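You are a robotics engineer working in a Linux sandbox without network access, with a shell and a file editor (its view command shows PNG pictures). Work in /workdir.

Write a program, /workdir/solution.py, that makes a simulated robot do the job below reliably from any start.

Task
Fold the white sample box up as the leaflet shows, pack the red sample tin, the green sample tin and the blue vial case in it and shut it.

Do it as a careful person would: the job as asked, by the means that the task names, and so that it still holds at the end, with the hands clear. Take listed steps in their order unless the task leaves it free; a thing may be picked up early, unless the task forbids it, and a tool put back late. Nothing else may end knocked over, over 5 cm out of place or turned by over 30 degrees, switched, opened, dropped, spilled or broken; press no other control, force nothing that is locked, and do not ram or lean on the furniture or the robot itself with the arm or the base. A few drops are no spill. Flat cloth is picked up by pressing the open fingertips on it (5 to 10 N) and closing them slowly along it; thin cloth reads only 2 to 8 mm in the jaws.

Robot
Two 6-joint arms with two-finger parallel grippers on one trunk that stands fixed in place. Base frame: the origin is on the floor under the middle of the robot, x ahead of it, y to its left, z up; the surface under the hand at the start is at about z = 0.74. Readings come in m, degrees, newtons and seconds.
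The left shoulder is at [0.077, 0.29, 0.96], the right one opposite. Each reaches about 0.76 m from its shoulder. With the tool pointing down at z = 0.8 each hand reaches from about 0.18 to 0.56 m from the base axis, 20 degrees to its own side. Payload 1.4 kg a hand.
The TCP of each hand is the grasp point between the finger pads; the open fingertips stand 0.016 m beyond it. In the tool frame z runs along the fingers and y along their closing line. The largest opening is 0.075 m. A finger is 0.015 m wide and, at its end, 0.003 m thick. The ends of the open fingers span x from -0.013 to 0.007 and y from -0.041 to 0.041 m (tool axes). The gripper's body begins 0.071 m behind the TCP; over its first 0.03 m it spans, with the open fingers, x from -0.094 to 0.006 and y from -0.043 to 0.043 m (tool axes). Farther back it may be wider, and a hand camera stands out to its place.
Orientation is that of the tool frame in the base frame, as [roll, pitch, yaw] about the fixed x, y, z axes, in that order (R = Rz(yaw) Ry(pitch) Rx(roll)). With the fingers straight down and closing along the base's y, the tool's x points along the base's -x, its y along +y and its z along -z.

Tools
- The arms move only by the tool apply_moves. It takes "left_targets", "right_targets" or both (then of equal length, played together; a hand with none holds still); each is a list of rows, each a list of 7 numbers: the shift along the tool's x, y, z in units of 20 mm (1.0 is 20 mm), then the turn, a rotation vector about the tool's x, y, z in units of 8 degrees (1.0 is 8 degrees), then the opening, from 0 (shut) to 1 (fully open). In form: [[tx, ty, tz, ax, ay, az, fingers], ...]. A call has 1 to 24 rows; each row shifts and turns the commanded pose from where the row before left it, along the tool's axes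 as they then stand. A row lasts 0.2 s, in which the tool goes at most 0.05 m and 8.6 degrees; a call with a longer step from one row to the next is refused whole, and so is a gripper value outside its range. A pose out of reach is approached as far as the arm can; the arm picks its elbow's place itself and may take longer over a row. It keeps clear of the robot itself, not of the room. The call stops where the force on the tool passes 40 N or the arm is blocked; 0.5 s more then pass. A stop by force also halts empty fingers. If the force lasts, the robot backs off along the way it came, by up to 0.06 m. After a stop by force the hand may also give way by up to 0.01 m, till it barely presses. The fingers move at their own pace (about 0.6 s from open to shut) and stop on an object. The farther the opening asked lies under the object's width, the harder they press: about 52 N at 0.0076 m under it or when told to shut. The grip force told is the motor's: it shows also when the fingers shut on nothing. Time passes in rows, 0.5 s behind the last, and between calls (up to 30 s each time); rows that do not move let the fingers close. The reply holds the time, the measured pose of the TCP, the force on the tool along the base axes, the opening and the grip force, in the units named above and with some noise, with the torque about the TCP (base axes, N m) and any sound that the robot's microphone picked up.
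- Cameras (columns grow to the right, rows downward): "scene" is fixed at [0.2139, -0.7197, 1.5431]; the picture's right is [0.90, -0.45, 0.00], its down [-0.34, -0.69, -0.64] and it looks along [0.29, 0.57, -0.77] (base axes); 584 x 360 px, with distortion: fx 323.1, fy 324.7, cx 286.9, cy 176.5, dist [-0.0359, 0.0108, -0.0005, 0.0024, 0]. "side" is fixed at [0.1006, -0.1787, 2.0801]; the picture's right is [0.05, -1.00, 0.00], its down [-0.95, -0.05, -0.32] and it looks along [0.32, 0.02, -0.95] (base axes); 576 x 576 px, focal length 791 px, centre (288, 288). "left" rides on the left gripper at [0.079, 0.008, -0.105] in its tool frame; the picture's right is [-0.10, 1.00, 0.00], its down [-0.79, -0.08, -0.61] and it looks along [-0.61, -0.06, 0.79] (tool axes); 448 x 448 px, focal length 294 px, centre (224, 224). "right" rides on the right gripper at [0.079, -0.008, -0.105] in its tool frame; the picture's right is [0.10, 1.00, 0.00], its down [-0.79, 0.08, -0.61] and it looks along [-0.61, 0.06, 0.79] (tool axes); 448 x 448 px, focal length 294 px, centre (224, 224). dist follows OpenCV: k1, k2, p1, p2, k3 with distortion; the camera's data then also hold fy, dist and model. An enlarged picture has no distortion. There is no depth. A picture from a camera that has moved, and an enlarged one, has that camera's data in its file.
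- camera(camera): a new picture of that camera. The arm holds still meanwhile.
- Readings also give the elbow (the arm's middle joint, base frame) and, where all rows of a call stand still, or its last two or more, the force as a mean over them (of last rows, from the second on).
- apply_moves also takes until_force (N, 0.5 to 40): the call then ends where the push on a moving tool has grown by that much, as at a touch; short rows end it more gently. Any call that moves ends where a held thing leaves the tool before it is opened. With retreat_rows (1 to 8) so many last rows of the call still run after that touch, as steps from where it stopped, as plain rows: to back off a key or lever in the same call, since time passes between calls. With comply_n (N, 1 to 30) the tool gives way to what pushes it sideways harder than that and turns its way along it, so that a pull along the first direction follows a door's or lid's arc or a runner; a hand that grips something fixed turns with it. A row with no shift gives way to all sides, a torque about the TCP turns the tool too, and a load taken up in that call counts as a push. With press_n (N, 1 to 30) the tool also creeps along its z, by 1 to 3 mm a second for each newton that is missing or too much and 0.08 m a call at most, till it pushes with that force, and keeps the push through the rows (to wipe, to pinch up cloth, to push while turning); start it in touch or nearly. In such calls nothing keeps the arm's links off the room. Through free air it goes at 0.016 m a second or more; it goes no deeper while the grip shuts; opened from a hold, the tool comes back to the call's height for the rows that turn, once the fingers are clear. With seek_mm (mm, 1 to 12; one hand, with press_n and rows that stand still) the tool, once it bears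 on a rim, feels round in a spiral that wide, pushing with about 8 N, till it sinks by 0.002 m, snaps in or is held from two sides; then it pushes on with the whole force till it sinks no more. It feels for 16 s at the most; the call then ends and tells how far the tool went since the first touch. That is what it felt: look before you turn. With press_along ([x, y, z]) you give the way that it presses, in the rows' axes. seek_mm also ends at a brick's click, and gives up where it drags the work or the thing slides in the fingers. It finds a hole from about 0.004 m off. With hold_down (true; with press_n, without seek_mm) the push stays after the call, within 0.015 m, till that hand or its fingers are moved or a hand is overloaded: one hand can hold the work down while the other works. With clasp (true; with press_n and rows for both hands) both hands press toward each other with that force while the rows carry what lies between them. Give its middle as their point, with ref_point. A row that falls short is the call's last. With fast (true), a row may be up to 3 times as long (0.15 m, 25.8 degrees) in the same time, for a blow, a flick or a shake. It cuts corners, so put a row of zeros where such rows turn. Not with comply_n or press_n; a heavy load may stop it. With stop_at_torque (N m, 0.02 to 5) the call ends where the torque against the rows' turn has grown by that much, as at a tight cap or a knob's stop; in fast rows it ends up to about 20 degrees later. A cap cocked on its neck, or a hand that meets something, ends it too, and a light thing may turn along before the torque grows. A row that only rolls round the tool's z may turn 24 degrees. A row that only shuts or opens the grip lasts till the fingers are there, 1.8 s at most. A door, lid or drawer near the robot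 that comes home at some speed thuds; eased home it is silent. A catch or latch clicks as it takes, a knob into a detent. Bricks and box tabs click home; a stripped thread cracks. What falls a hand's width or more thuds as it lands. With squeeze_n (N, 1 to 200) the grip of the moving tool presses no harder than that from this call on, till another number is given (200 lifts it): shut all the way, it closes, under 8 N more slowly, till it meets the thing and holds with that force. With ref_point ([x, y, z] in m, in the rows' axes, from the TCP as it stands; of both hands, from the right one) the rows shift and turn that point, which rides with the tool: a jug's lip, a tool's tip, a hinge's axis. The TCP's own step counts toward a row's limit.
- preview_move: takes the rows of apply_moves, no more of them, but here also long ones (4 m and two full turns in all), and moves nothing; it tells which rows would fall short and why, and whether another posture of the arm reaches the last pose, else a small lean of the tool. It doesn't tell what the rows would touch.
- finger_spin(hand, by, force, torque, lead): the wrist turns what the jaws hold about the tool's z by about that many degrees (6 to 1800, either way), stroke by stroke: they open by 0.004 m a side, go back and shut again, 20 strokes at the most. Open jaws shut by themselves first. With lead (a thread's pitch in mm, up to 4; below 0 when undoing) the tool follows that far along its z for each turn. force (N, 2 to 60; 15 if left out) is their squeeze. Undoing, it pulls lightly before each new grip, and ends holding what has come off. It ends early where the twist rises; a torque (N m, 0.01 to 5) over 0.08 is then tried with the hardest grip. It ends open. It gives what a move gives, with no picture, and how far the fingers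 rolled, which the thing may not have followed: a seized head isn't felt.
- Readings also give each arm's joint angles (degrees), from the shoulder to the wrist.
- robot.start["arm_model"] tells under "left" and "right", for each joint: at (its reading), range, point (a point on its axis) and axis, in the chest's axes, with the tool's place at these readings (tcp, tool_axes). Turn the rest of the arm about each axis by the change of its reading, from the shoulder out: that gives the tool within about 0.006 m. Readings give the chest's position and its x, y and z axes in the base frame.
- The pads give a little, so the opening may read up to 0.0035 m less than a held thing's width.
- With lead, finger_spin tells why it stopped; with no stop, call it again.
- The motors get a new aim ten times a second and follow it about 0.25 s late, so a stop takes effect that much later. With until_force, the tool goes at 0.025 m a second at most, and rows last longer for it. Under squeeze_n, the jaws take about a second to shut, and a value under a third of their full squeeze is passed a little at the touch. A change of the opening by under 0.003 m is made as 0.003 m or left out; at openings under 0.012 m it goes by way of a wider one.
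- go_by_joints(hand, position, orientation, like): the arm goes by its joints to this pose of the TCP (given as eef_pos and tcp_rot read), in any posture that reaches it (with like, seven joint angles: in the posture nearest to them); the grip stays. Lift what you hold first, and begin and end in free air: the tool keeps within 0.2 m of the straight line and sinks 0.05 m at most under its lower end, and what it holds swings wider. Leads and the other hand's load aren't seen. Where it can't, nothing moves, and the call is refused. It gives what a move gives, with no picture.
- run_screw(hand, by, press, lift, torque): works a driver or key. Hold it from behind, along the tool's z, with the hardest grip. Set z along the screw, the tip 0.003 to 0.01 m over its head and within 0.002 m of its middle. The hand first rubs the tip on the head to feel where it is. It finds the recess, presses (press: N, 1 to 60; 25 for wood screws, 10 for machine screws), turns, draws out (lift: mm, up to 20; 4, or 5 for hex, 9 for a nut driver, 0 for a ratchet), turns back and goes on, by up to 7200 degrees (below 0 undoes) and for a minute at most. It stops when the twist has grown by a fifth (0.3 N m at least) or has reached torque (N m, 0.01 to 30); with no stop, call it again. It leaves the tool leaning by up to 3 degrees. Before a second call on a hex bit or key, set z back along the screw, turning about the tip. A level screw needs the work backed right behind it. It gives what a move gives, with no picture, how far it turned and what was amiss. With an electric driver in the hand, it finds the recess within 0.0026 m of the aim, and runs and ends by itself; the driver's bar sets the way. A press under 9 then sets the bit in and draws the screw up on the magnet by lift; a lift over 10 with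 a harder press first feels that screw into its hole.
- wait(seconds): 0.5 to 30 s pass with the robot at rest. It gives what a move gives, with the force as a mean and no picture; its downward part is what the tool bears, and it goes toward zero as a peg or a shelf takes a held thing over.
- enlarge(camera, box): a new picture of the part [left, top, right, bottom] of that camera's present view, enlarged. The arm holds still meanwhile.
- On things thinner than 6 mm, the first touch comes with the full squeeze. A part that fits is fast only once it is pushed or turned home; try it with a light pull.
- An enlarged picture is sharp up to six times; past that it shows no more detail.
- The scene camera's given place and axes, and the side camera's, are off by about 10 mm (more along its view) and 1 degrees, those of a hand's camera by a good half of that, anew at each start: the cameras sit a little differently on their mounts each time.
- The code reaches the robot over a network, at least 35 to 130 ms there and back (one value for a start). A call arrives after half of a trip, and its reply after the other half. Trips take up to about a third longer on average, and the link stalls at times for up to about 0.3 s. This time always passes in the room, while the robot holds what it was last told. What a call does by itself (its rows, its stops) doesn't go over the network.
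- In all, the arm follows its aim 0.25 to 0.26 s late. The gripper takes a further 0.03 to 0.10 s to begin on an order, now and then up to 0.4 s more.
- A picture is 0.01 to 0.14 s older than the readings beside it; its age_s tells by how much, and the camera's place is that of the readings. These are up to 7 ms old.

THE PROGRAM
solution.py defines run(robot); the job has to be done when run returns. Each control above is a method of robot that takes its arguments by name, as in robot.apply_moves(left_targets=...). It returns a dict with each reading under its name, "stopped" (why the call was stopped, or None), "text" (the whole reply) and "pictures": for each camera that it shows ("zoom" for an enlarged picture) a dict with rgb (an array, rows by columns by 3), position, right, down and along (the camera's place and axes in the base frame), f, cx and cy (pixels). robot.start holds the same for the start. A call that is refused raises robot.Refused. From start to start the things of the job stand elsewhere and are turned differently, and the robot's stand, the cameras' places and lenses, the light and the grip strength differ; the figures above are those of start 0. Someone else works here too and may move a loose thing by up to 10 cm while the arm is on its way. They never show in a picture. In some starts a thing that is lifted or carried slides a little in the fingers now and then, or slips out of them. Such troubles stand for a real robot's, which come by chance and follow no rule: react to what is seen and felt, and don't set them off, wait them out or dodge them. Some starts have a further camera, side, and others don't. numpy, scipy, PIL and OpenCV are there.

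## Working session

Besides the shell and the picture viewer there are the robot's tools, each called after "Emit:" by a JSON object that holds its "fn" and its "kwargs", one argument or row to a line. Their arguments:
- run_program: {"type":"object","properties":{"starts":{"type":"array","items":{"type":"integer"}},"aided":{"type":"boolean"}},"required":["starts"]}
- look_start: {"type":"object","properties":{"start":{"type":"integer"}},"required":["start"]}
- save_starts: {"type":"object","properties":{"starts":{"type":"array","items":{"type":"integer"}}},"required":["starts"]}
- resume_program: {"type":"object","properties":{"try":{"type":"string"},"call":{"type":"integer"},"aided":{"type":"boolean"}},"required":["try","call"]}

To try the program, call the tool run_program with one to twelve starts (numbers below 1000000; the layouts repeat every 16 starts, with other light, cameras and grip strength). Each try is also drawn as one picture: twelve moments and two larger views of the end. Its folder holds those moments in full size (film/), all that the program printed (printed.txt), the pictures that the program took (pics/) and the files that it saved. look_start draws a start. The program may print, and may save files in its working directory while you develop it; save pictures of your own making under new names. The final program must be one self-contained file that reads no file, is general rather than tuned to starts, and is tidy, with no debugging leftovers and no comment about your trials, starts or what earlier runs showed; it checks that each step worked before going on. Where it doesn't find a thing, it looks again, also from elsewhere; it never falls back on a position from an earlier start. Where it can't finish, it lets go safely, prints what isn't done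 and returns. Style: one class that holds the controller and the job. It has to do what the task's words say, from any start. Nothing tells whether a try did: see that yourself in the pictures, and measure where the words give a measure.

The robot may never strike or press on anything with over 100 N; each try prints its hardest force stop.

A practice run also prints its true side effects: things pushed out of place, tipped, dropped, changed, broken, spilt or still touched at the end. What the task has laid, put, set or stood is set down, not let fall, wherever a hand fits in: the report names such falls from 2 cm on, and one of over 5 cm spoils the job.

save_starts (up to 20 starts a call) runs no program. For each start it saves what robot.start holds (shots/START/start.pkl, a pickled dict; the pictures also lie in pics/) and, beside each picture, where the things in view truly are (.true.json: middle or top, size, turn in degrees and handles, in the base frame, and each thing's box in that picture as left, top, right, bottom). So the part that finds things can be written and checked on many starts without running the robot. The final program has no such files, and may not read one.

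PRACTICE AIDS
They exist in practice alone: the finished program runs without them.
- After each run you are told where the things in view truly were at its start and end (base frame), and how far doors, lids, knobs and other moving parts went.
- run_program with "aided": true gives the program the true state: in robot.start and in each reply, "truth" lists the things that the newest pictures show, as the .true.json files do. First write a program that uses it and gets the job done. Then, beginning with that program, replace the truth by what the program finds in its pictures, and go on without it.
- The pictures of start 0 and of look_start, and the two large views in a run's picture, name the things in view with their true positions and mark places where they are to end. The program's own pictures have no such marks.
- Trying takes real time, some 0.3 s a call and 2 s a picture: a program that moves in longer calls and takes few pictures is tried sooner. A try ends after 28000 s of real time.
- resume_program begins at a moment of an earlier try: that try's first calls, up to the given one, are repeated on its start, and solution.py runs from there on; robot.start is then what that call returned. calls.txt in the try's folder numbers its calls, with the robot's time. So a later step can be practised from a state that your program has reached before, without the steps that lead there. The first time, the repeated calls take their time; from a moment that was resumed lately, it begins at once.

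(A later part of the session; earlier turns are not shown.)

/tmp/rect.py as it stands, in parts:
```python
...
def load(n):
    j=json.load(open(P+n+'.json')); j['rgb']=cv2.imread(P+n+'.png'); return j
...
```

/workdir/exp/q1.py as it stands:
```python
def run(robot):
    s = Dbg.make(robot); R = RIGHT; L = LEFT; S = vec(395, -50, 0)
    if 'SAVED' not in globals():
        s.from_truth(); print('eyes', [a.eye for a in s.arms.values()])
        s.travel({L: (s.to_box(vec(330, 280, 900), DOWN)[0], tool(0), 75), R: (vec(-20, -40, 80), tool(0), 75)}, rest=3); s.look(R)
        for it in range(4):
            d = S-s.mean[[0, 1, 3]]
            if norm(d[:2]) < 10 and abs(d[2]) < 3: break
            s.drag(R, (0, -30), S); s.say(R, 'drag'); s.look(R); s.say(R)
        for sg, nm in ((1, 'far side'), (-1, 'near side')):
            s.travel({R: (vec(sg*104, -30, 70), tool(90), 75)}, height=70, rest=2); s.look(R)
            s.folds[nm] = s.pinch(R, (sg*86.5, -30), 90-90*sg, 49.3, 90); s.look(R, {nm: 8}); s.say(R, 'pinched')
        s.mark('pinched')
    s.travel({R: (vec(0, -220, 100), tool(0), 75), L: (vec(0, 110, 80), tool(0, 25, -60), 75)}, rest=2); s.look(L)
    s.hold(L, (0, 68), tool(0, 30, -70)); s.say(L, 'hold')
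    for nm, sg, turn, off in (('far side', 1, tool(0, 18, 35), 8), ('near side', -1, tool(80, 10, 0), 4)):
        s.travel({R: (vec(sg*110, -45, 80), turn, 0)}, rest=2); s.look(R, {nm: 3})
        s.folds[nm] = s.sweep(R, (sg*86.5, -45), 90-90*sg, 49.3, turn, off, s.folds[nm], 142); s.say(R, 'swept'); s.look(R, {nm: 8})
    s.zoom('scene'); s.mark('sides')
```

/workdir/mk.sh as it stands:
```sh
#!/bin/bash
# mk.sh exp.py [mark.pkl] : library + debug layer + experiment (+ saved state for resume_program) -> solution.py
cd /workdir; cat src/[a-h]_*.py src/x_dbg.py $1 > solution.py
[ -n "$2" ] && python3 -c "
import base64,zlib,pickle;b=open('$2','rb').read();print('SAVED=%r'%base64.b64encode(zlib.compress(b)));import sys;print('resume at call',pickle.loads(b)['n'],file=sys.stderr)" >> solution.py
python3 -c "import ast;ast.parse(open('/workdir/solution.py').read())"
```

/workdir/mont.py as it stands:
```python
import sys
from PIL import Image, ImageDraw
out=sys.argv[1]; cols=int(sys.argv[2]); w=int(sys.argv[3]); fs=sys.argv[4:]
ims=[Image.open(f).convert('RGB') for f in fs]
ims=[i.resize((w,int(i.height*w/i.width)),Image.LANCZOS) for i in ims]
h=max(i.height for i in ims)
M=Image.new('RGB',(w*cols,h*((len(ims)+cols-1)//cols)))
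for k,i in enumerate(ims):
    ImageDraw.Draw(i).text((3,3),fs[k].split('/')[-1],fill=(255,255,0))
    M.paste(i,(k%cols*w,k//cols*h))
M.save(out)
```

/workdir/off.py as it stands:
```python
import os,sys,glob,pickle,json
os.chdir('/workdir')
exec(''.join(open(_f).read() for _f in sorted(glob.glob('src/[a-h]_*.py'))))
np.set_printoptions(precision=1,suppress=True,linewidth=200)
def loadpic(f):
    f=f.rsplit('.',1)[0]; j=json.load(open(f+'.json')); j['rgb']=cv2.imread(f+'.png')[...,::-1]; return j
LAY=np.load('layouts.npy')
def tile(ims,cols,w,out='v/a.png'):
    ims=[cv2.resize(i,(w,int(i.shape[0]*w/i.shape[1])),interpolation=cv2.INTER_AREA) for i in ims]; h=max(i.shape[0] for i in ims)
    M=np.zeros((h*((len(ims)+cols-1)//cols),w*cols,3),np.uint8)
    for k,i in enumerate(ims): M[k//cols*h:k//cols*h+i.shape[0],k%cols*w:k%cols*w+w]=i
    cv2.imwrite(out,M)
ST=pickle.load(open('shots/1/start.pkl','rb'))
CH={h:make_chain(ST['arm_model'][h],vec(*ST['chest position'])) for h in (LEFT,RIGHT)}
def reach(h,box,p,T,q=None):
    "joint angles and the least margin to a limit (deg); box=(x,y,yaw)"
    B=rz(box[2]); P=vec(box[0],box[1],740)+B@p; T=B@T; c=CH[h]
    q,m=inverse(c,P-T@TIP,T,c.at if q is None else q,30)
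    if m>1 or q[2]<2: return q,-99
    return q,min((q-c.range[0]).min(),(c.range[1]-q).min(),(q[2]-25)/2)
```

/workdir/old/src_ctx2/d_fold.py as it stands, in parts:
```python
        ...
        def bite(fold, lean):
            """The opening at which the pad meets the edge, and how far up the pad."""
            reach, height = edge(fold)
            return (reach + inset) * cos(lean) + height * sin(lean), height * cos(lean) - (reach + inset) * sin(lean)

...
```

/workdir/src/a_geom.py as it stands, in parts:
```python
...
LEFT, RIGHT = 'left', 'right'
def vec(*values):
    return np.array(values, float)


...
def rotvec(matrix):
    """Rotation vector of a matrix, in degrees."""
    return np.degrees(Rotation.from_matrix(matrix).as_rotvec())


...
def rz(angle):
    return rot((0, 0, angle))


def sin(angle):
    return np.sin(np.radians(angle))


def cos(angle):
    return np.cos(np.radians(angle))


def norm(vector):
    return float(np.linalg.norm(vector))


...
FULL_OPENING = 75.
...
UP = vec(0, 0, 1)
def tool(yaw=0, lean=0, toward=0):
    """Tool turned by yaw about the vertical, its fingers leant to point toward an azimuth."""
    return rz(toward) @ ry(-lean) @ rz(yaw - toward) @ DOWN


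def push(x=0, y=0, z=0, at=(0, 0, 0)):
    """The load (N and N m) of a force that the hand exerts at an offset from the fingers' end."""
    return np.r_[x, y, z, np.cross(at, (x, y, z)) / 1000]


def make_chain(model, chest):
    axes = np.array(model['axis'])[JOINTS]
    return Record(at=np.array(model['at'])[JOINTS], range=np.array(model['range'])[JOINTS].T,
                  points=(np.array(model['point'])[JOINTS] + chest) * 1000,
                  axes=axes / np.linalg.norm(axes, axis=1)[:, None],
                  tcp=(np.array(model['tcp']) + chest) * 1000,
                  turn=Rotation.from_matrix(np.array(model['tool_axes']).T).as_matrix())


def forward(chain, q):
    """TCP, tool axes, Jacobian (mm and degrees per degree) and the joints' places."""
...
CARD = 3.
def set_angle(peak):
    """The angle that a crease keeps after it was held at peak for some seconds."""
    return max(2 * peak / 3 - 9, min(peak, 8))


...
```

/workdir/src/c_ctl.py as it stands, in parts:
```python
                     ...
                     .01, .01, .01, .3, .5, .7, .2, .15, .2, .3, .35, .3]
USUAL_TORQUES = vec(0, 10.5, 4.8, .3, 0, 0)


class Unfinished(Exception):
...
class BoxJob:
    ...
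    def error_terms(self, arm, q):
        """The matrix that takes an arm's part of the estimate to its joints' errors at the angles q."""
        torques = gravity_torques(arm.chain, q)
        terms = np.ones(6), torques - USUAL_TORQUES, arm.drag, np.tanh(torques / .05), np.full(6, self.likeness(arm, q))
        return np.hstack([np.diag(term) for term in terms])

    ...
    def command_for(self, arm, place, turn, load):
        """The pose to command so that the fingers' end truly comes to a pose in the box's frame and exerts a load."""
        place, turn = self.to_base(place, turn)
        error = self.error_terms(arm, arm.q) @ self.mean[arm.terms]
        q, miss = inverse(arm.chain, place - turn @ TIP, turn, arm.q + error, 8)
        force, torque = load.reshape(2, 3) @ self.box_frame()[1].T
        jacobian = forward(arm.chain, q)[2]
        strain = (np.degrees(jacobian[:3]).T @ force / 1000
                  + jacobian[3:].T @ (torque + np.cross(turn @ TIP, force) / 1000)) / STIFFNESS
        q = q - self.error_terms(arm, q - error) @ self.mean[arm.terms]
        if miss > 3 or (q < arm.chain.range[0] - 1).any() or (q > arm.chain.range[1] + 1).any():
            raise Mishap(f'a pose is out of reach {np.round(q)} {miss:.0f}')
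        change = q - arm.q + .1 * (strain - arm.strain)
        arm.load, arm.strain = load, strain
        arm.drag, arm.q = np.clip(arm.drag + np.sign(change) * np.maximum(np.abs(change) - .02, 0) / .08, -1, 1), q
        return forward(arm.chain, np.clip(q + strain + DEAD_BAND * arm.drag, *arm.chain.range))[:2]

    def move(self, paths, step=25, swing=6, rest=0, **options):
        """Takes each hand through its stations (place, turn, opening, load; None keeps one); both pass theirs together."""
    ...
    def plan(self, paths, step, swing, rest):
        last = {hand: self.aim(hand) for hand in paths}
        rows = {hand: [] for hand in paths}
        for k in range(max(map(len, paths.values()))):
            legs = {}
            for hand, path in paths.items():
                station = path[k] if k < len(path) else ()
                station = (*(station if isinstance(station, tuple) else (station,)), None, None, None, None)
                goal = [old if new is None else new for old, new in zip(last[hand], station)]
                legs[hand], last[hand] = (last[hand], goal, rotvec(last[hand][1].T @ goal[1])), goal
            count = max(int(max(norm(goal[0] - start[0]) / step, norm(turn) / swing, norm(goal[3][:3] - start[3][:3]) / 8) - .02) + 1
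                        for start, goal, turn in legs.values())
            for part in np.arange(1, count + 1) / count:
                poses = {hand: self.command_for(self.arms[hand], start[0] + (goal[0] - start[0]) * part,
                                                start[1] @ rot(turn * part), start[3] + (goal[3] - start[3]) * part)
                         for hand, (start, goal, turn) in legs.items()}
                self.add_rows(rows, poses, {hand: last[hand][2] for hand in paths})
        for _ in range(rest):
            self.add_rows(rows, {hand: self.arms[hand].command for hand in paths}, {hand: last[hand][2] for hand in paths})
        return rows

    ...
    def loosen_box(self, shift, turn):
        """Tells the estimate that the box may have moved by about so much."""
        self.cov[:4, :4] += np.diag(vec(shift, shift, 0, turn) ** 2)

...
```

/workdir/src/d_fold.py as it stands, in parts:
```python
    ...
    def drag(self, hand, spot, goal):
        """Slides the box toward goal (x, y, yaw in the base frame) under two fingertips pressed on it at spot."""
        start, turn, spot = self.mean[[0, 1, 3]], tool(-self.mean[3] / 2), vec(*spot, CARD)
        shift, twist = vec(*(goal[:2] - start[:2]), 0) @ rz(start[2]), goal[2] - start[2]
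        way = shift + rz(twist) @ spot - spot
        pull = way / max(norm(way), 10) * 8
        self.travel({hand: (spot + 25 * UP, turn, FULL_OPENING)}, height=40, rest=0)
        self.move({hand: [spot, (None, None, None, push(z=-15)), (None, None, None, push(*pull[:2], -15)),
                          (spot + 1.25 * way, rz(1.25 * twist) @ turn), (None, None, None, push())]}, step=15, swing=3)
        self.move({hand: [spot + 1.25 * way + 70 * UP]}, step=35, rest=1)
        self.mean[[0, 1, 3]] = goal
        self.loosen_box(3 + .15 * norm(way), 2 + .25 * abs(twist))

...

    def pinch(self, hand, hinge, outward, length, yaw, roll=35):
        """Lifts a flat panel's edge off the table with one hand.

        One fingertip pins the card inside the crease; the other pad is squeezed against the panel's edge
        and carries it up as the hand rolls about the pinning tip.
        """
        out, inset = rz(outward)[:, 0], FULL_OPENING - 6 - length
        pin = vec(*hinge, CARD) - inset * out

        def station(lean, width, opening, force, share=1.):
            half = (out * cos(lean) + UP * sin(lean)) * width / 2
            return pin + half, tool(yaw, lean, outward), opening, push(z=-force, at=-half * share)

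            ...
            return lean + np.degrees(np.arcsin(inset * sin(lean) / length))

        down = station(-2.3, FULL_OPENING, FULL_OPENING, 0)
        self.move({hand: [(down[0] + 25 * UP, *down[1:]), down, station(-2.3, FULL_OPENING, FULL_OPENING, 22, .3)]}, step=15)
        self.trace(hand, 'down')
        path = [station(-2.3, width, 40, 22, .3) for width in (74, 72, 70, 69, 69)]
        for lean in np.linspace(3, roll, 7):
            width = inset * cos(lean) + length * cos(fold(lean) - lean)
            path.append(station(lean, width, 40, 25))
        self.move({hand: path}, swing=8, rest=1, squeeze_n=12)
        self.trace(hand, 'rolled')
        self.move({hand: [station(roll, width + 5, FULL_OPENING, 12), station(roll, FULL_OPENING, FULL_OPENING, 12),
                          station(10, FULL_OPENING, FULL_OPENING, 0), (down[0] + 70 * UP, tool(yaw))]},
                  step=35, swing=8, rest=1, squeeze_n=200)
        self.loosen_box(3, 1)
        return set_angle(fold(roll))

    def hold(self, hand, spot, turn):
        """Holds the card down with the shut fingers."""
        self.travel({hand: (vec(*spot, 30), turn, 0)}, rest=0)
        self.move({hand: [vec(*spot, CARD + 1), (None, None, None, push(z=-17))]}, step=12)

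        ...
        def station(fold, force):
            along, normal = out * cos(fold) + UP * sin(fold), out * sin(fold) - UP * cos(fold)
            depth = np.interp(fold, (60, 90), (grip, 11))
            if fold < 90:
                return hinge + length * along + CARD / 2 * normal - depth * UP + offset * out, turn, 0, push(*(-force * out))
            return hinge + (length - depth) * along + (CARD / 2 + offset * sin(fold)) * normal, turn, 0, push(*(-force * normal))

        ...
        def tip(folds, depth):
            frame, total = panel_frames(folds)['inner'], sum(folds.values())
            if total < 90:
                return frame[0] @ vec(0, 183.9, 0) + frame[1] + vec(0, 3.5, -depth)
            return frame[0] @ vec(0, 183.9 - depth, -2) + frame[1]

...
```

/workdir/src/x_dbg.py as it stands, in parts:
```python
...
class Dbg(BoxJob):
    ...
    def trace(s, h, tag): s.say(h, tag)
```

```bash
cd /workdir && cat > /tmp/r4.py <<'EOF'
exec(open('/workdir/off.py').read())
for run in ('021_start15','019_start15'):
  D=np.loadtxt(f'runs/{run}/log.txt')
  for r in D[D[:,1]==1][:9]:
    q,qc=r[2:8],r[8:14]; a,b=forward(CH[RIGHT],q),forward(CH[RIGHT],qc)
    print(int(r[0]),'dq',qc-q,'dp',round(norm(b[0]-a[0])),'dr',round(norm(rotvec(a[1].T@b[1]))),'tau',r[14:20])
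EOF
python3 /tmp/r4.py; tail -5 runs/021_start15/calls.txt | cut -c1-200
```

```text
3 dq [ 0.   0.9  0.4 -0.3  0.4 -0.7] dp 8 dr 1 tau [-0.2 -0.6 -0.5  0.   0.   0. ]
5 dq [ 0.3  1.2  0.2 -0.6  0.5  0.7] dp 9 dr 1 tau [-0.1 -0.7 -0.5 -0.  -0.  -0.1]
6 dq [ 0.4 -1.1 -0.6  0.8 -1.1  0.7] dp 13 dr 1 tau [-0.2  0.8  0.5  0.   0.2 -0.1]
7 dq [ 0.2 -0.2 -1.2  1.1 -0.8  0.4] dp 8 dr 1 tau [-0.1  0.2  0.3  0.1  0.1 -0.1]
9 dq [ 0.1  1.5 -1.9  1.  -0.5 -0.5] dp 6 dr 1 tau [-0.2  1.   1.5  1.5  0.   0.3]
11 dq [-0.6  8.6  2.2 -3.7 -3.7 -1. ] dp 90 dr 8 tau [  1.1 -10.5  -4.2   1.5   0.5   0.3]
12 dq [ 0.7  6.5  4.5 12.8 -6.8  3.4] dp 139 dr 24 tau [-0.1 -0.4 -0.5 -0.3  0.  -0. ]
3 dq [-0.1  0.9  0.5 -0.5  0.6 -0.6] dp 9 dr 1 tau [-0.1 -0.3  0.2  0.4 -0.   0. ]
5 dq [ 0.3  4.3  1.7 -4.7  0.6 -0.3] dp 33 dr 2 tau [-0.6 -5.3 -2.6  0.5 -0.3  0. ]
6 dq [-1.8  3.6  0.5 -4.9  7.7 -2.6] dp 43 dr 8 tau [ 1.2 -5.1 -1.6  1.6 -1.5  0.4]
7 dq [ 0.2 -1.1 -0.8  1.4 -0.7  0.4] dp 11 dr 1 tau [-0.3  0.9  0.8  0.2  0.2 -0.1]
8 dq [ 0.2  3.9  2.2 -4.8 -0.5  0.8] dp 34 dr 2 tau [-0.2 -5.6 -3.1  0.3  0.2 -0. ]
9 dq [-1.9  1.9  2.2 -2.6  8.  -2.7] dp 42 dr 8 tau [ 2.5 -4.  -2.8 -0.3 -1.6  0.4]
10 dq [ 0.4 -1.2 -0.6  1.2 -0.6  0.5] dp 11 dr 1 tau [-0.4  0.8  0.4 -0.1  0.3 -0.1]
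11 dq [ 0.3 -1.   0.7 -0.6 -0.4 -0.9] dp 3 dr 2 tau [-0.1 -0.4 -1.4 -0.9  0.2 -0.1]
13 dq [ 0.9  0.8  0.1 -2.6  0.9  1.3] dp 9 dr 2 tau [-0.3  0.   0.1  0.1  0.2 -0.1]
8 10.3 s camera
9 14.4 s apply_moves
10 14.5 s camera
11 17.0 s apply_moves
12 21.1 s apply_moves
```

```bash
cd /workdir && python3 - <<'EOF'
p='src/c_ctl.py'; s=open(p).read()
s=s.replace('''        q = q - self.error_terms(arm, q - error) @ self.mean[arm.terms]
''','''        strain *= MOST_STRAIN / max(norm(jacobian[:3] @ strain), MOST_STRAIN)
        q = q - self.error_terms(arm, q - error) @ self.mean[arm.terms]
''')
s=s.replace('''USUAL_TORQUES = vec(0, 10.5, 4.8, .3, 0, 0)
''','''USUAL_TORQUES = vec(0, 10.5, 4.8, .3, 0, 0)
MOST_STRAIN = 85.   # a command much farther from the hand than this counts as a blocked arm
''')
open(p,'w').write(s)
p='src/d_fold.py'; s=open(p).read()
s=s.replace("22, .3)","18, .3)").replace("40, 25))","40, 19))").replace("squeeze_n=12","squeeze_n=8").replace("FULL_OPENING, 12)","FULL_OPENING, 10)")
s=s.replace("self.mean[[0, 1, 3]] = goal\n","self.mean[[0, 1, 3]] = goal\n")
s=s.replace("1.25 * way","1.15 * way").replace("1.25 * twist","1.4 * twist")
open(p,'w').write(s)
EOF
./mk.sh exp/q1.py
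```

```text
(no output)
```

Emit:
{"fn": "run_program", "kwargs": {
  "starts": [15],
  "aided": true
}}

```text
start 15: the program crashed; ended at 22 s after 15 calls; force stops 1, the hardest at 40 N; side effects: none; picture: runs/022_start15/film.png
truly, at the start (base frame, m): white sample box middle [0.353, -0.045, 0.741], turned -172.0 degrees; red sample tin middle [0.588, 0.24, 0.75], turned 145.0 degrees; white sample box inside top [0.353, -0.047, 0.743], turned -172.0 degrees; green sample tin middle [0.267, 0.242, 0.75], turned -108.0 degrees; blue vial case middle [0.358, 0.295, 0.75], turned -3.0 degrees; white sample box right side middle [0.243, -0.061, 0.741], turned to 0.0 degrees (shut 90.0, open 0.0); white sample box right front ear middle [0.228, 0.045, 0.741], turned to -0.0 degrees (shut 90.0, open 0.0); white sample box front wall middle [0.338, 0.06, 0.741], turned to -0.0 degrees (shut 90.0, open 0.0); white sample box wall top middle [0.334, 0.088, 0.741], turned to -0.0 degrees (shut 90.0, open 0.0); white sample box inner wall middle [0.33, 0.115, 0.741], turned to 0.0 degrees (shut 90.0, open 0.0); white sample box right back ear middle [0.258, -0.166, 0.741], turned to 0.0 degrees (shut 90.0, open 0.0); white sample box back wall middle [0.368, -0.15, 0.741], turned to -0.0 degrees (shut 90.0, open 0.0); white sample box left side middle [0.463, -0.029, 0.741], turned to 0.0 degrees (shut 90.0, open 0.0); white sample box left front ear middle [0.447, 0.077, 0.741], turned to -0.0 degrees (shut 90.0, open 0.0); white sample box left back ear middle [0.478, -0.134, 0.741], turned to 0.0 degrees (shut 90.0, open 0.0); white sample box right lid wing middle [0.283, -0.268, 0.741], turned to 0.0 degrees (shut 90.0, open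 0.0)
truly, at the end (base frame, m): white sample box middle [0.399, -0.046, 0.741], turned -177.0 degrees; red sample tin middle [0.588, 0.24, 0.75], turned 145.0 degrees; white sample box inside top [0.399, -0.048, 0.743], turned -177.0 degrees; green sample tin middle [0.267, 0.242, 0.75], turned -108.0 degrees; blue vial case middle [0.358, 0.295, 0.75], turned -3.0 degrees; white sample box left side middle [0.51, -0.04, 0.742], turned to 0.4 degrees (shut 90.0, open 0.0); white sample box left back ear middle [0.516, -0.146, 0.742], turned to 0.3 degrees (shut 90.0, open 0.0); white sample box back wall middle [0.405, -0.152, 0.742], turned to 0.0 degrees (shut 90.0, open 0.0); white sample box left front ear middle [0.504, 0.067, 0.742], turned to 0.2 degrees (shut 90.0, open 0.0); white sample box front wall middle [0.394, 0.06, 0.742], turned to 0.1 degrees (shut 90.0, open 0.0); white sample box left lid wing middle [0.511, -0.251, 0.742], turned to 0.0 degrees (shut 90.0, open 0.0); white sample box wall top middle [0.392, 0.088, 0.742], turned to -0.0 degrees (shut 90.0, open 0.0); white sample box lid middle [0.41, -0.253, 0.742], turned to -0.0 degrees (shut 90.0, open 0.0); white sample box right side middle [0.288, -0.052, 0.742], turned to 0.6 degrees (shut 90.0, open 0.0); white sample box inner wall middle [0.391, 0.115, 0.742], turned to -0.0 degrees (shut 90.0, open 0.0); white sample box right back ear middle [0.294, -0.157, 0.742], turned to 0.3 degrees (shut 90.0, open 0.0)
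truly, parts that move: white sample box right side turns from 90 (shut) to 0 (open) degrees: 0 at the start, 0 to 0.6 on the way, 0.6 at the end; white sample box right front ear turns from 90 (shut) to 0 (open) degrees: -0 at the start, -0 to -0 on the way, -0 at the end; white sample box front wall turns from 90 (shut) to 0 (open) degrees: -0 at the start, -0 to 0.1 on the way, 0.1 at the end; white sample box wall top turns from 90 (shut) to 0 (open) degrees: -0 at the start, -0 to -0 on the way, -0 at the end; white sample box inner wall turns from 90 (shut) to 0 (open) degrees: 0 at the start, 0 to 0 on the way, -0 at the end; white sample box right back ear turns from 90 (shut) to 0 (open) degrees: 0 at the start, 0 to 0.3 on the way, 0.3 at the end; white sample box back wall turns from 90 (shut) to 0 (open) degrees: -0 at the start, -0 to -0 on the way, 0 at the end; white sample box left side turns from 90 (shut) to 0 (open) degrees: 0 at the start, 0 to 0.4 on the way, 0.4 at the end
eyes [array([  78. ,    2.8, -101.7]), array([  83. ,   -8.3, -111.7])]
4 look r ok 159 / 168 dp [-1.8 -9.5 -2.1] dr [-1.2  2.8  0.2] 
7 drag r [  7.4 -29.1  77. ] e [1.7 1.7 4. ] r [ 0.4 -1.1 -0. ] F [-0.5 -0.7 -0.5] w 74.9  | d [ 7.  6. -0.5 4. ] t0
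8 look r ok 160 / 161 dp [-7.3 -2.6  1.4] dr [ 0.2  0.  -3.1] 
8  r [  0.2 -31.7  78.5] e [1.8 1.6 4. ] r [ 0.3 -1.1 -0. ] F [-0.5 -0.7 -0.5] w 74.9  | d [ 1.4 3.1 -0.5 0.9] t0
11 drag r [  2.1 -28.6  77. ] e [3.2 1.8 4. ] r [ 0.9 -0.7 -0.3] F [-0.8 -0.4 -1.4] w 74.9  | d [ 4.  4. -0.5 3. ] t0
12 look r ok 149 / 149 dp [-3.7 -1.1 -0.1] dr [-0.   0.1 -2.6] 
12  r [ -1.7 -29.7  76.9] e [3.2 1.7 4. ] r [ 0.8 -0.8 -0.3] F [-0.8 -0.4 -1.4] w 74.9  | d [ 1.9 2.9 -0.5 0.4] t0
14 look r ok 196 / 204 dp [ 1.2 -0.5  0.6] dr [-0.6 -0.1  0.3] 
   MSG 15 stops so far: 1, the hardest at 40 N
   MSG 15 stopped in row 8 (right hand): the force on the tool passed its limit at 40 N (the readings are from after the stop); the commanded pose is now the measured one
Traceback (most recent call last):
  File "solution.py", line 796, in run
    s.folds[nm] = s.pinch(R, (sg*86.5, -30), 90-90*sg, 49.3, 90); s.look(R, {nm: 8}); s.say(R, 'pinched')
                  ~~~~~~~^^^^^^^^^^^^^^^^^^^^^^^^^^^^^^^^^^^^^^^
  File "solution.py", line 619, in pinch
    self.move({hand: [(down[0] + 25 * UP, *down[1:]), down, station(-2.3, FULL_OPENING, FULL_OPENING, 18, .3)]}, step=15)
    ~~~~~~~~~^^^^^^^^^^^^^^^^^^^^^^^^^^^^^^^^^^^^^^^^^^^^^^^^^^^^^^^^^^^^^^^^^^^^^^^^^^^^^^^^^^^^^^^^^^^^^^^^^^^^^^^^^^^^
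  File "solution.py", line 474, in move
    raise Mishap(f'a move was cut short ({trouble})')
<run_path>.Mishap: a move was cut short (stopped in row 8 (right hand): the force on the tool passed its limit at 40 N (the readings are from after the stop); the commanded pose is now the measured one)
```

```bash
cd /workdir && python3 - <<'EOF'
p='src/c_ctl.py'; s=open(p).read()
s=s.replace("norm(goal[3][:3] - start[3][:3]) / 8)","norm(goal[3][:3] - start[3][:3]) / 5)")
open(p,'w').write(s)
p='src/d_fold.py'; s=open(p).read()
s=s.replace('''        pull = way / max(norm(way), 10) * 8
''','''        effort = vec(*way[:2], np.radians(twist) * FULL_OPENING / 2)
        effort *= 8 / max(norm(effort), 3)
        pull = vec(*effort[:2], -15, 0, 0, effort[2] * FULL_OPENING / 2000)
''')
s=s.replace('''        self.move({hand: [spot, (None, None, None, push(z=-15)), (None, None, None, push(*pull[:2], -15)),
''','''        self.move({hand: [*landing(spot, push(z=-15)), (None, None, None, pull),
''')
s=s.replace('''[(down[0] + 25 * UP, *down[1:]), down, station(-2.3, FULL_OPENING, FULL_OPENING, 18, .3)]''','''[(down[0] + 25 * UP, *down[1:]), *landing(down[0], station(-2.3, FULL_OPENING, 0, 18, .3)[3])]''')
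s=s.replace('''[vec(*spot, CARD + 1), (None, None, None, push(z=-17))]}, step=12''','''landing(vec(*spot, CARD + 1), push(z=-17))}, step=15''')
open(p,'w').write(s)
p='src/a_geom.py'; s=open(p).read()
s=s.replace('''def make_chain(''','''def landing(place, load):
    """Stations that bring the fingers down gently on a place and then build up a load."""
    return [place + 8 * UP, place + 3 * UP, place, *((None, None, None, load * part) for part in (.06, .12, .2, 1))]


def make_chain(''')
open(p,'w').write(s)
EOF
sed -i 's/abs(d\[2\]) < 3/abs(d[2]) < 4/' exp/q1.py; ./mk.sh exp/q1.py
```

```text
(no output)
```

Emit:
{"fn": "run_program", "kwargs": {
  "starts": [15],
  "aided": true
}}

```text
start 15: the program ran to its end; ended at 83 s after 41 calls; force stops 0; side effects: shipper is still touched; picture: runs/023_start15/film.png
truly, at the start (base frame, m): white sample box middle [0.353, -0.045, 0.741], turned -172.0 degrees; red sample tin middle [0.588, 0.24, 0.75], turned 145.0 degrees; white sample box inside top [0.353, -0.047, 0.743], turned -172.0 degrees; green sample tin middle [0.267, 0.242, 0.75], turned -108.0 degrees; blue vial case middle [0.358, 0.295, 0.75], turned -3.0 degrees; white sample box right side middle [0.243, -0.061, 0.741], turned to 0.0 degrees (shut 90.0, open 0.0); white sample box right front ear middle [0.228, 0.045, 0.741], turned to -0.0 degrees (shut 90.0, open 0.0); white sample box front wall middle [0.338, 0.06, 0.741], turned to -0.0 degrees (shut 90.0, open 0.0); white sample box wall top middle [0.334, 0.088, 0.741], turned to -0.0 degrees (shut 90.0, open 0.0); white sample box inner wall middle [0.33, 0.115, 0.741], turned to 0.0 degrees (shut 90.0, open 0.0); white sample box right back ear middle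 [0.258, -0.166, 0.741], turned to 0.0 degrees (shut 90.0, open 0.0); white sample box back wall middle [0.368, -0.15, 0.741], turned to -0.0 degrees (shut 90.0, open 0.0); white sample box left side middle [0.463, -0.029, 0.741], turned to 0.0 degrees (shut 90.0, open 0.0); white sample box left front ear middle [0.447, 0.077, 0.741], turned to -0.0 degrees (shut 90.0, open 0.0); white sample box left back ear middle [0.478, -0.134, 0.741], turned to 0.0 degrees (shut 90.0, open 0.0); white sample box right lid wing middle [0.283, -0.268, 0.741], turned to 0.0 degrees (shut 90.0, open 0.0)
truly, at the end (base frame, m): white sample box middle [0.382, -0.048, 0.741], turned 177.0 degrees; red sample tin middle [0.588, 0.24, 0.75], turned 145.0 degrees; white sample box inside top [0.382, -0.05, 0.743], turned 177.0 degrees; green sample tin middle [0.267, 0.242, 0.75], turned -108.0 degrees; blue vial case middle [0.358, 0.295, 0.75], turned -3.0 degrees; white sample box front wall middle [0.388, 0.058, 0.742], turned to 1.0 degrees (shut 90.0, open 0.0); white sample box wall top middle [0.389, 0.086, 0.742], turned to -0.0 degrees (shut 90.0, open 0.0); white sample box inner wall middle [0.39, 0.114, 0.743], turned to 0.0 degrees (shut 90.0, open 0.0); white sample box right back ear middle [0.266, -0.148, 0.744], turned to 0.3 degrees (shut 90.0, open 0.0); white sample box right side middle [0.271, -0.042, 0.744], turned to 6.1 degrees (shut 90.0, open 0.0); white sample box left front ear middle [0.492, 0.054, 0.758], turned to 0.4 degrees (shut 90.0, open 0.0); white sample box right front ear middle [0.277, 0.065, 0.745], turned to 1.2 degrees (shut 90.0, open 0.0); white sample box left side middle [0.486, -0.053, 0.758], turned to 42.9 degrees (shut 90.0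, open 0.0); white sample box back wall middle [0.377, -0.154, 0.742], turned to 0.0 degrees (shut 90.0, open 0.0); white sample box right lid wing middle [0.271, -0.253, 0.742], turned to 0.1 degrees (shut 90.0, open 0.0); white sample box lid middle [0.371, -0.255, 0.742], turned to -0.0 degrees (shut 90.0, open 0.0)
truly, parts that move: white sample box right side turns from 90 (shut) to 0 (open) degrees: 0 at the start, 0 to 7.6 on the way, 6.1 at the end; white sample box right front ear turns from 90 (shut) to 0 (open) degrees: -0 at the start, -0 to 1.3 on the way, 1.2 at the end; white sample box front wall turns from 90 (shut) to 0 (open) degrees: -0 at the start, -0 to 1.1 on the way, 1 at the end; white sample box wall top turns from 90 (shut) to 0 (open) degrees: -0 at the start, -0 to -0 on the way, -0 at the end; white sample box inner wall turns from 90 (shut) to 0 (open) degrees: 0 at the start, 0 to 0 on the way, 0 at the end; white sample box right back ear turns from 90 (shut) to 0 (open) degrees: 0 at the start, 0 to 0.3 on the way, 0.3 at the end; white sample box back wall turns from 90 (shut) to 0 (open) degrees: -0 at the start, -0 to 0.1 on the way, 0 at the end; white sample box left side turns from 90 (shut) to 0 (open) degrees: 0 at the start, 0 to 77.8 on the way, 42.9 at the end
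 4.5 -31.9  77.1] e [2.3 1.4 3.7] r [ 0.3 -0.9 -0.1] F [ 1.2 -0.4 -0.6] w 74.9  | d [ 2.2 3.4 -0.5 0.5] t0
10 look r ok 196 / 204 dp [ 0.8 -2.3  0.9] dr [-0.6  0.1  0.2] 
11 down r [102.9 -27.5  -4.7] e [-1.3  2.5 -6.2] r [0.5 0.2 0.2] F [-1.9 -0.5 19.4] w 74.9  | d [ 3.6 3.6 -0.5 0.6] t0
12 rolled r [ 86.2 -25.   10.9] e [ -6.8   5.  -10.4] r [1.7 1.8 1.3] F [2.1 1.8 8.1] w 44.1 fs=6 | d [ 6.6 3.6 -0.5 0.6] t0
14 look r ok 204 / 204 dp [-2.8  0.2 -0.4] dr [-0.3  0.1  0. ] fs=9
14 pinched r [101.4 -30.2  70.7] e [-0.1 -0.4 -0.4] r [ 0.2 -0.2 -0.1] F [-8.8 -4.3 -0.6] w 74.9 fs=6 | d [ 2.5 4.1 -0.5 0.7] t0
16 look r ok 182 / 184 dp [ 0.  -5.3 -1. ] dr [-0.7 -0.1 -0.1] 
17 down r [-107.6  -30.    -1.3] e [-3.4 -0.  -2.8] r [ 0.1  0.5 -0.1] F [ 2.7 -0.1 21.2] w 74.5 fs=6 | d [ 3.  3. -0.5 1.1] t0
18 rolled r [-91.4 -30.3  10.2] e [  1.6  -0.3 -11.2] r [ 0.2 -0.4  0.1] F [-1.7 -1.3 16.4] w 40.3 fs=6 ns=8 | d [ 1.  3. -0.5 1.1] t0
20 look r ok 205 / 205 dp [ 2.2 -0.8  0.2] dr [-0. -0.  0.] ns=8
20 pinched r [-101.8  -31.9   74.3] e [-0.3 -1.9  2.8] r [ 0.3  0.2 -0.2] F [ 2.6  1.7 -0.1] w 74.9 fs=6 ns=8 | d [ 3.  2.2 -0.5 1.1] t0
MARK pinched call 20 t=38
22 look l ok 236 / 238 dp [-4.7 -1.4 -2.1] dr [ 1.1 -0.8 -1.3] 
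24 hold l [-5.8 70.9  1.1] e [-5.8  3.  -2.9] r [ 1.1  0.7 -0. ] F [-0.  -0.7 19.8] w 0.0 fs=6 ns=8 | d [ 2.9 2.2 -0.5 1.1] t0
26 look r ok 163 / 164 dp [-0.5  3.   1.1] dr [0.3 0.1 0.2] fs=6
28 low r [158.8 -46.5   1. ] e [ 1.1 -1.5  2.1] r [ 0.1 -0.1 -0.4] F [1.1 0.3 1.3] w 0.0 fs=6 ns=8 | d [ 3.  1.6 -0.5 1.3] t0
30 peak r [ 80.2 -58.9  41.7] e [ 20.  -13.9  11.5] r [-1.7 -4.1 -1.5] F [ 8.1 -3.1  6. ] w 0.0 fs=78 front=1 nfe=1 ns=8 | d [-13.  -1.4 -0.5 -5.7] t0
31 swept r [126.8 -43.6  79.3] e [2.6 1.4 0.4] r [ 0.3 -0.5 -0. ] F [-1.   0.1 -1.5] w 0.0 fs=43 front=1 nfe=1 ns=8 | d [-13.  -1.4 -0.5 -5.7] t0
32 look r BAD 33 / 131 dp [ 0. -0. -0.] dr [ 0. -0. -0.] fs=86
34 look r BAD 41 / 171 dp [ 0. -0. -0.] dr [ 0. -0. -0.] ns=8
36 low r [-158.7  -51.     3.6] e [-5.2 -6.   2.4] r [-1.2  0.9 -0. ] F [-0.4  0.4  6.3] w 0.0 fs=43 front=1 nfe=1 | d [-13.  -1.4 -0.5 -5.7] t0
38 peak r [-44.  -39.3  26.5] e [14.8  5.7 -1.7] r [ 1.6 -3.2  0.1] F [-2.8 -2.8  0.6] w 0.0 fs=43 front=1 nfe=1 ns=6 | d [-13.  -1.4 -0.5 -5.7] t0
39 swept r [-118.   -43.8   81.1] e [2.2 1.2 2.2] r [ 0.6 -0.4 -0.2] F [ 0.8 -0.1 -2.9] w 0.0 fs=43 front=1 nfe=1 ns=6 | d [-13.  -1.4 -0.5 -5.7] t0
40 look r BAD 38 / 159 dp [ 0. -0. -0.] dr [ 0. -0. -0.] ns=86
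MARK sides call 41 t=83
```

```bash
cd /workdir && python3 - <<'EOF'
p='src/d_fold.py'; s=open(p).read()
a=s.index('    def pinch'); b=s.index('    def hold')
s=s[:a]+'''    def pinch(self, hand, hinge, outward, length, yaw, angle):
        """Lifts a flat panel's edge well off the table with one hand.

        One fingertip pins the card inside the crease; the other pad is squeezed against the panel's edge
        and carries it up as the hand rolls about the pinning tip. A first, short stroke raises the edge
        far enough for the pad to get a deep bite.
        """
        out, inset = rz(outward)[:, 0], FULL_OPENING - 6 - length
        pin, least = vec(*hinge, CARD) - inset * out, length - 4

        def station(lean, width, opening, force, share=1.):
            half = (out * cos(lean) + UP * sin(lean)) * width / 2
            return pin + half, tool(yaw, lean, outward), opening, push(z=-force, at=-half * share)

        down = station(-2.3, FULL_OPENING, FULL_OPENING, 19, .3)
        self.move({hand: [(down[0] + 25 * UP, *down[1:3]), *landing(down[0], down[3])]}, step=15)
        for roll in (14, 32)[angle > 5:]:
            path = [station(-2.3, width, least, 19, .3) for width in (74, 72, 70, 69)]
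            for lean in np.linspace(3, roll, roll // 5 + 1):
                fold = lean + angle + np.degrees(np.arcsin(inset * sin(lean) / length))
                width = inset * cos(lean) + length * cos(fold - lean)
                path.append(station(lean, width, least, 20))
            self.move({hand: path}, swing=8, rest=1, squeeze_n=10)
            self.trace(hand, 'rolled')
            path = [station(roll, width + 5, FULL_OPENING, 12), station(roll, FULL_OPENING, FULL_OPENING, 12)]
            path += [station(3, FULL_OPENING, FULL_OPENING, 15), down] if roll < 30 else [station(10, FULL_OPENING, FULL_OPENING, 0)]
            self.move({hand: path}, swing=8, squeeze_n=200)
            self.trace(hand, 'open')
            angle = set_angle(fold)
        self.move({hand: [(down[0] + 70 * UP, tool(yaw))]}, step=35, swing=8, rest=1)
        self.loosen_box(3, 1)
        return angle

'''+s[b:]
open(p,'w').write(s)
p='exp/q1.py'; s=open(p).read()
s=s.replace("49.3, 90); s.look","49.3, 90, 0); s.look")
open(p,'w').write(s)
EOF
./mk.sh exp/q1.py
```

```text
(no output)
```

Emit:
{"fn": "run_program", "kwargs": {
  "starts": [15],
  "aided": true
}}

```text
start 15: the program ran to its end; ended at 92 s after 47 calls; force stops 0; side effects: shipper is still touched; picture: runs/024_start15/film.png
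truly, at the start (base frame, m): white sample box middle [0.353, -0.045, 0.741], turned -172.0 degrees; red sample tin middle [0.588, 0.24, 0.75], turned 145.0 degrees; white sample box inside top [0.353, -0.047, 0.743], turned -172.0 degrees; green sample tin middle [0.267, 0.242, 0.75], turned -108.0 degrees; blue vial case middle [0.358, 0.295, 0.75], turned -3.0 degrees; white sample box right side middle [0.243, -0.061, 0.741], turned to 0.0 degrees (shut 90.0, open 0.0); white sample box right front ear middle [0.228, 0.045, 0.741], turned to -0.0 degrees (shut 90.0, open 0.0); white sample box front wall middle [0.338, 0.06, 0.741], turned to -0.0 degrees (shut 90.0, open 0.0); white sample box wall top middle [0.334, 0.088, 0.741], turned to -0.0 degrees (shut 90.0, open 0.0); white sample box inner wall middle [0.33, 0.115, 0.741], turned to 0.0 degrees (shut 90.0, open 0.0); white sample box right back ear middle [0.258, -0.166, 0.741], turned to 0.0 degrees (shut 90.0, open 0.0); white sample box back wall middle [0.368, -0.15, 0.741], turned to -0.0 degrees (shut 90.0, open 0.0); white sample box left side middle [0.463, -0.029, 0.741], turned to 0.0 degrees (shut 90.0, open 0.0); white sample box left front ear middle [0.447, 0.077, 0.741], turned to -0.0 degrees (shut 90.0, open 0.0); white sample box left back ear middle [0.478, -0.134, 0.741], turned to 0.0 degrees (shut 90.0, open 0.0); white sample box right lid wing middle [0.283, -0.268, 0.741], turned to 0.0 degrees (shut 90.0, open 0.0)
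truly, at the end (base frame, m): white sample box middle [0.388, -0.046, 0.741], turned -177.0 degrees; red sample tin middle [0.588, 0.24, 0.75], turned 145.0 degrees; white sample box inside top [0.389, -0.048, 0.743], turned -177.0 degrees; green sample tin middle [0.267, 0.242, 0.75], turned -108.0 degrees; blue vial case middle [0.358, 0.295, 0.75], turned -3.0 degrees; white sample box front wall middle [0.383, 0.06, 0.742], turned to 0.1 degrees (shut 90.0, open 0.0); white sample box wall top middle [0.382, 0.088, 0.742], turned to -0.0 degrees (shut 90.0, open 0.0); white sample box inner wall middle [0.38, 0.115, 0.742], turned to -0.0 degrees (shut 90.0, open 0.0); white sample box right side middle [0.297, -0.051, 0.766], turned to 78.9 degrees (shut 90.0, open 0.0); white sample box right front ear middle [0.291, 0.057, 0.765], turned to -0.9 degrees (shut 90.0, open 0.0); white sample box right back ear middle [0.302, -0.156, 0.765], turned to -0.9 degrees (shut 90.0, open 0.0); white sample box left front ear middle [0.475, 0.066, 0.765], turned to -1.3 degrees (shut 90.0, open 0.0); white sample box left side middle [0.48, -0.041, 0.766], turned to 78.1 degrees (shut 90.0, open 0.0); white sample box back wall middle [0.394, -0.152, 0.742], turned to 0.0 degrees (shut 90.0, open 0.0); white sample box right lid wing middle [0.298, -0.261, 0.742], turned to 0.0 degrees (shut 90.0, open 0.0); white sample box left back ear middle [0.486, -0.147, 0.765], turned to -1.3 degrees (shut 90.0, open 0.0)
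truly, parts that move: white sample box right side turns from 90 (shut) to 0 (open) degrees: 0 at the start, 0 to 137.1 on the way, 78.9 at the end; white sample box right front ear turns from 90 (shut) to 0 (open) degrees: -0 at the start, -5.3 to 0.3 on the way, -0.9 at the end; white sample box front wall turns from 90 (shut) to 0 (open) degrees: -0 at the start, -0 to 0.3 on the way, 0.1 at the end; white sample box wall top turns from 90 (shut) to 0 (open) degrees: -0 at the start, -0 to -0 on the way, -0 at the end; white sample box inner wall turns from 90 (shut) to 0 (open) degrees: 0 at the start, 0 to 0 on the way, -0 at the end; white sample box right back ear turns from 90 (shut) to 0 (open) degrees: 0 at the start, -5.3 to 0.3 on the way, -0.9 at the end; white sample box back wall turns from 90 (shut) to 0 (open) degrees: -0 at the start, -0 to 0.2 on the way, 0 at the end; white sample box left side turns from 90 (shut) to 0 (open) degrees: 0 at the start, 0 to 135.2 on the way, 78.1 at the end
e [11.6  5.1  4.1] r [ 0.7 -3.  -0.2] F [-5.4 -1.4  1.4] w 74.9 fs=16 | d [-6.7 2.7 -0.5 0.3] t0
17 look r ok 197 / 198 dp [9.1 0.2 0.1] dr [-0.1 -0.1 -0.2] fs=19
17 pinched r [113.8 -29.9  67.9] e [ 0.4 -0.  -3.8] r [ 0.  -0.2 -0.1] F [-8.2 -4.1 -1.4] w 74.9 fs=16 | d [ 2.2 4.1 -0.5 0.1] t0
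19 look r ok 186 / 187 dp [ 0.3 -6.7 -1.5] dr [-0.8 -0.1 -0.1] 
21 rolled r [-103.9  -31.8    6.6] e [-4.  -1.8 -4.6] r [-0.6  0.5  0.2] F [-3.6 -1.4 18.9] w 65.7 fs=16 ns=23 | d [ 2.2 2.7 -0.5 0.7] t0
22 open r [-109.9  -31.9   -1.5] e [-5.6 -2.  -3. ] r [0.5 1.  0.6] F [ 0.7  1.1 14.8] w 74.5 fs=16 ns=5 | d [ 2.2 2.7 -0.5 0.7] t0
23 rolled r [-99.6 -31.7  14.3] e [-6.1 -1.7 -5.4] r [-0.7  1.5  0.4] F [-4.6 -2.1 18.3] w 56.2 fs=16 ns=46 | d [ 3.2 2.7 -0.5 0.7] t0
24 open r [-114.   -34.2   10.3] e [-10.3  -4.2   0.8] r [-0.5  2.7  0.7] F [ 1.8  0.8 -0.7] w 74.9 fs=16 ns=20 | d [ 5.2 2.7 -0.5 0.7] t0
26 look r ok 185 / 187 dp [-3.2 -1.6 -0. ] dr [-0.1  0.   0.3] ns=21
26 pinched r [-108.3  -31.4   73.8] e [-0.6  0.1  2.3] r [0.5 0.1 0.2] F [ 3.1  0.9 -0.7] w 74.9 fs=16 ns=20 | d [ 4.2 2.7 -0.5 1. ] t0
MARK pinched call 26 t=47
28 look l ok 236 / 237 dp [-4.8 -1.1 -1.9] dr [ 1.  -0.7 -1.4] 
30 hold l [-5.1 71.9  1.5] e [-5.1  3.9 -2.5] r [1.1 0.8 0.3] F [-0.1 -0.2 18.7] w 0.0 fs=16 ns=20 | d [ 4.1 1.6 -0.5 1. ] t0
32 look r ok 168 / 169 dp [-1.4  2.4  0.7] dr [0.3 0.2 0.2] fs=16
34 low r [156.  -46.1   6.6] e [-0.4 -1.1  0.5] r [ 0.1  0.1 -0.2] F [0.3 0.2 1.7] w 0.0 fs=16 ns=20 | d [ 4.1 1.9 -0.5 1.1] t0
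36 peak r [ 59.4 -46.8  27.6] e [-0.9 -1.8 -2.6] r [-0.3  0.3  0. ] F [6.6 0.9 2.4] w 0.0 fbe=-2 ffe=-2 fs=135 ns=20 | d [ 1.1 0.9 -0.5 0.1] t0
37 swept r [127.  -43.9  77.2] e [ 2.9  1.1 -0.5] r [-0.  -0.6  0.1] F [-1.4  0.1 -2.3] w 0.0 fbe=-1 ffe=-1 fs=78 ns=20 | d [ 1.1 0.9 -0.5 0.1] t0
38 look r ok 87 / 120 dp [3.5 5.1 1.6] dr [ 0.2 -0.2  1.3] fs=78
40 look r ok 119 / 155 dp [-1.  -1.6 -1.3] dr [-0.2  0.3 -0. ] ns=19
42 low r [-154.9  -47.2    4.4] e [-3.4 -2.2 -1.9] r [-0.3  0.5  0.3] F [ 0.6 -0.5  2. ] w 0.0 fbe=-1 ffe=-1 fs=78 ns=20 | d [ 3.  2.2 -0.5 1.4] t0
44 peak r [-60.1 -46.1  27.2] e [-1.3 -1.1 -1. ] r [-0.6  0.1  0.2] F [-6.7 -4.   4.3] w 0.0 fbe=-1 ffe=-1 fs=78 nbe=-5 nfe=-5 ns=137 | d [ 3.  2.2 -0.5 1.4] t0
45 swept r [-118.   -43.7   76.4] e [2.1 1.3 0.8] r [ 0.7 -0.2 -0.1] F [-0.4 -1.7 -3.2] w 0.0 fbe=-1 ffe=-1 fs=78 nbe=-1 nfe=-1 ns=79 | d [ 3.  2.2 -0.5 1.4] t0
46 look r ok 72 / 120 dp [1.3 1.3 0.3] dr [ 0.1 -0.  -0.1] ns=81
MARK sides call 47 t=92
```

```bash
cd /workdir
sed -n 5,12p runs/024_start15/printed.txt | cut -c1-170; python3 mont.py v/a.png 3 560 runs/024_start15/pics/*zoom*.png runs/024_start15/fit038.jpg runs/024_start15/fit046.jpg
```

```text
8  r [  6.  -32.6  77.4] e [2.4 0.8 3.6] r [ 0.5 -0.8 -0.4] F [-0.5 -0.7 -0.5] w 74.9  | d [ 1.6 2.3 -0.5 0.2] t0
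10 look r ok 195 / 204 dp [ 1.2 -1.8  0.7] dr [-0.6  0.1  0.2] 
12 rolled r [ 94.9 -26.6   2.7] e [-5.   3.4 -8.6] r [1.3 0.9 0.1] F [ 1.3  0.7 16.2] w 47.1 fs=5 | d [ 4.3 3.7 -0.5 0.3] t0
13 open r [110.2 -27.2  -3.9] e [ 5.9  2.8 -5.4] r [ 0.6 -1.3  0.2] F [-2.6 -1.1 17.8] w 74.9 fs=5 | d [ 4.3 3.7 -0.5 0.3] t0
14 rolled r [ 92.1 -25.5  10.8] e [-1.3  4.5 -8.8] r [2.  0.5 0.9] F [4.8 1.1 7.3] w 46.0 fs=16 | d [-4.7 1.7 -0.5 1.3] t0
15 open r [115.4 -24.9  13.6] e [11.6  5.1  4.1] r [ 0.7 -3.  -0.2] F [-5.4 -1.4  1.4] w 74.9 fs=16 | d [-6.7 2.7 -0.5 0.3] t0
17 look r ok 197 / 198 dp [9.1 0.2 0.1] dr [-0.1 -0.1 -0.2] fs=19
17 pinched r [113.8 -29.9  67.9] e [ 0.4 -0.  -3.8] r [ 0.  -0.2 -0.1] F [-8.2 -4.1 -1.4] w 74.9 fs=16 | d [ 2.2 4.1 -0.5 0.1] t0
```

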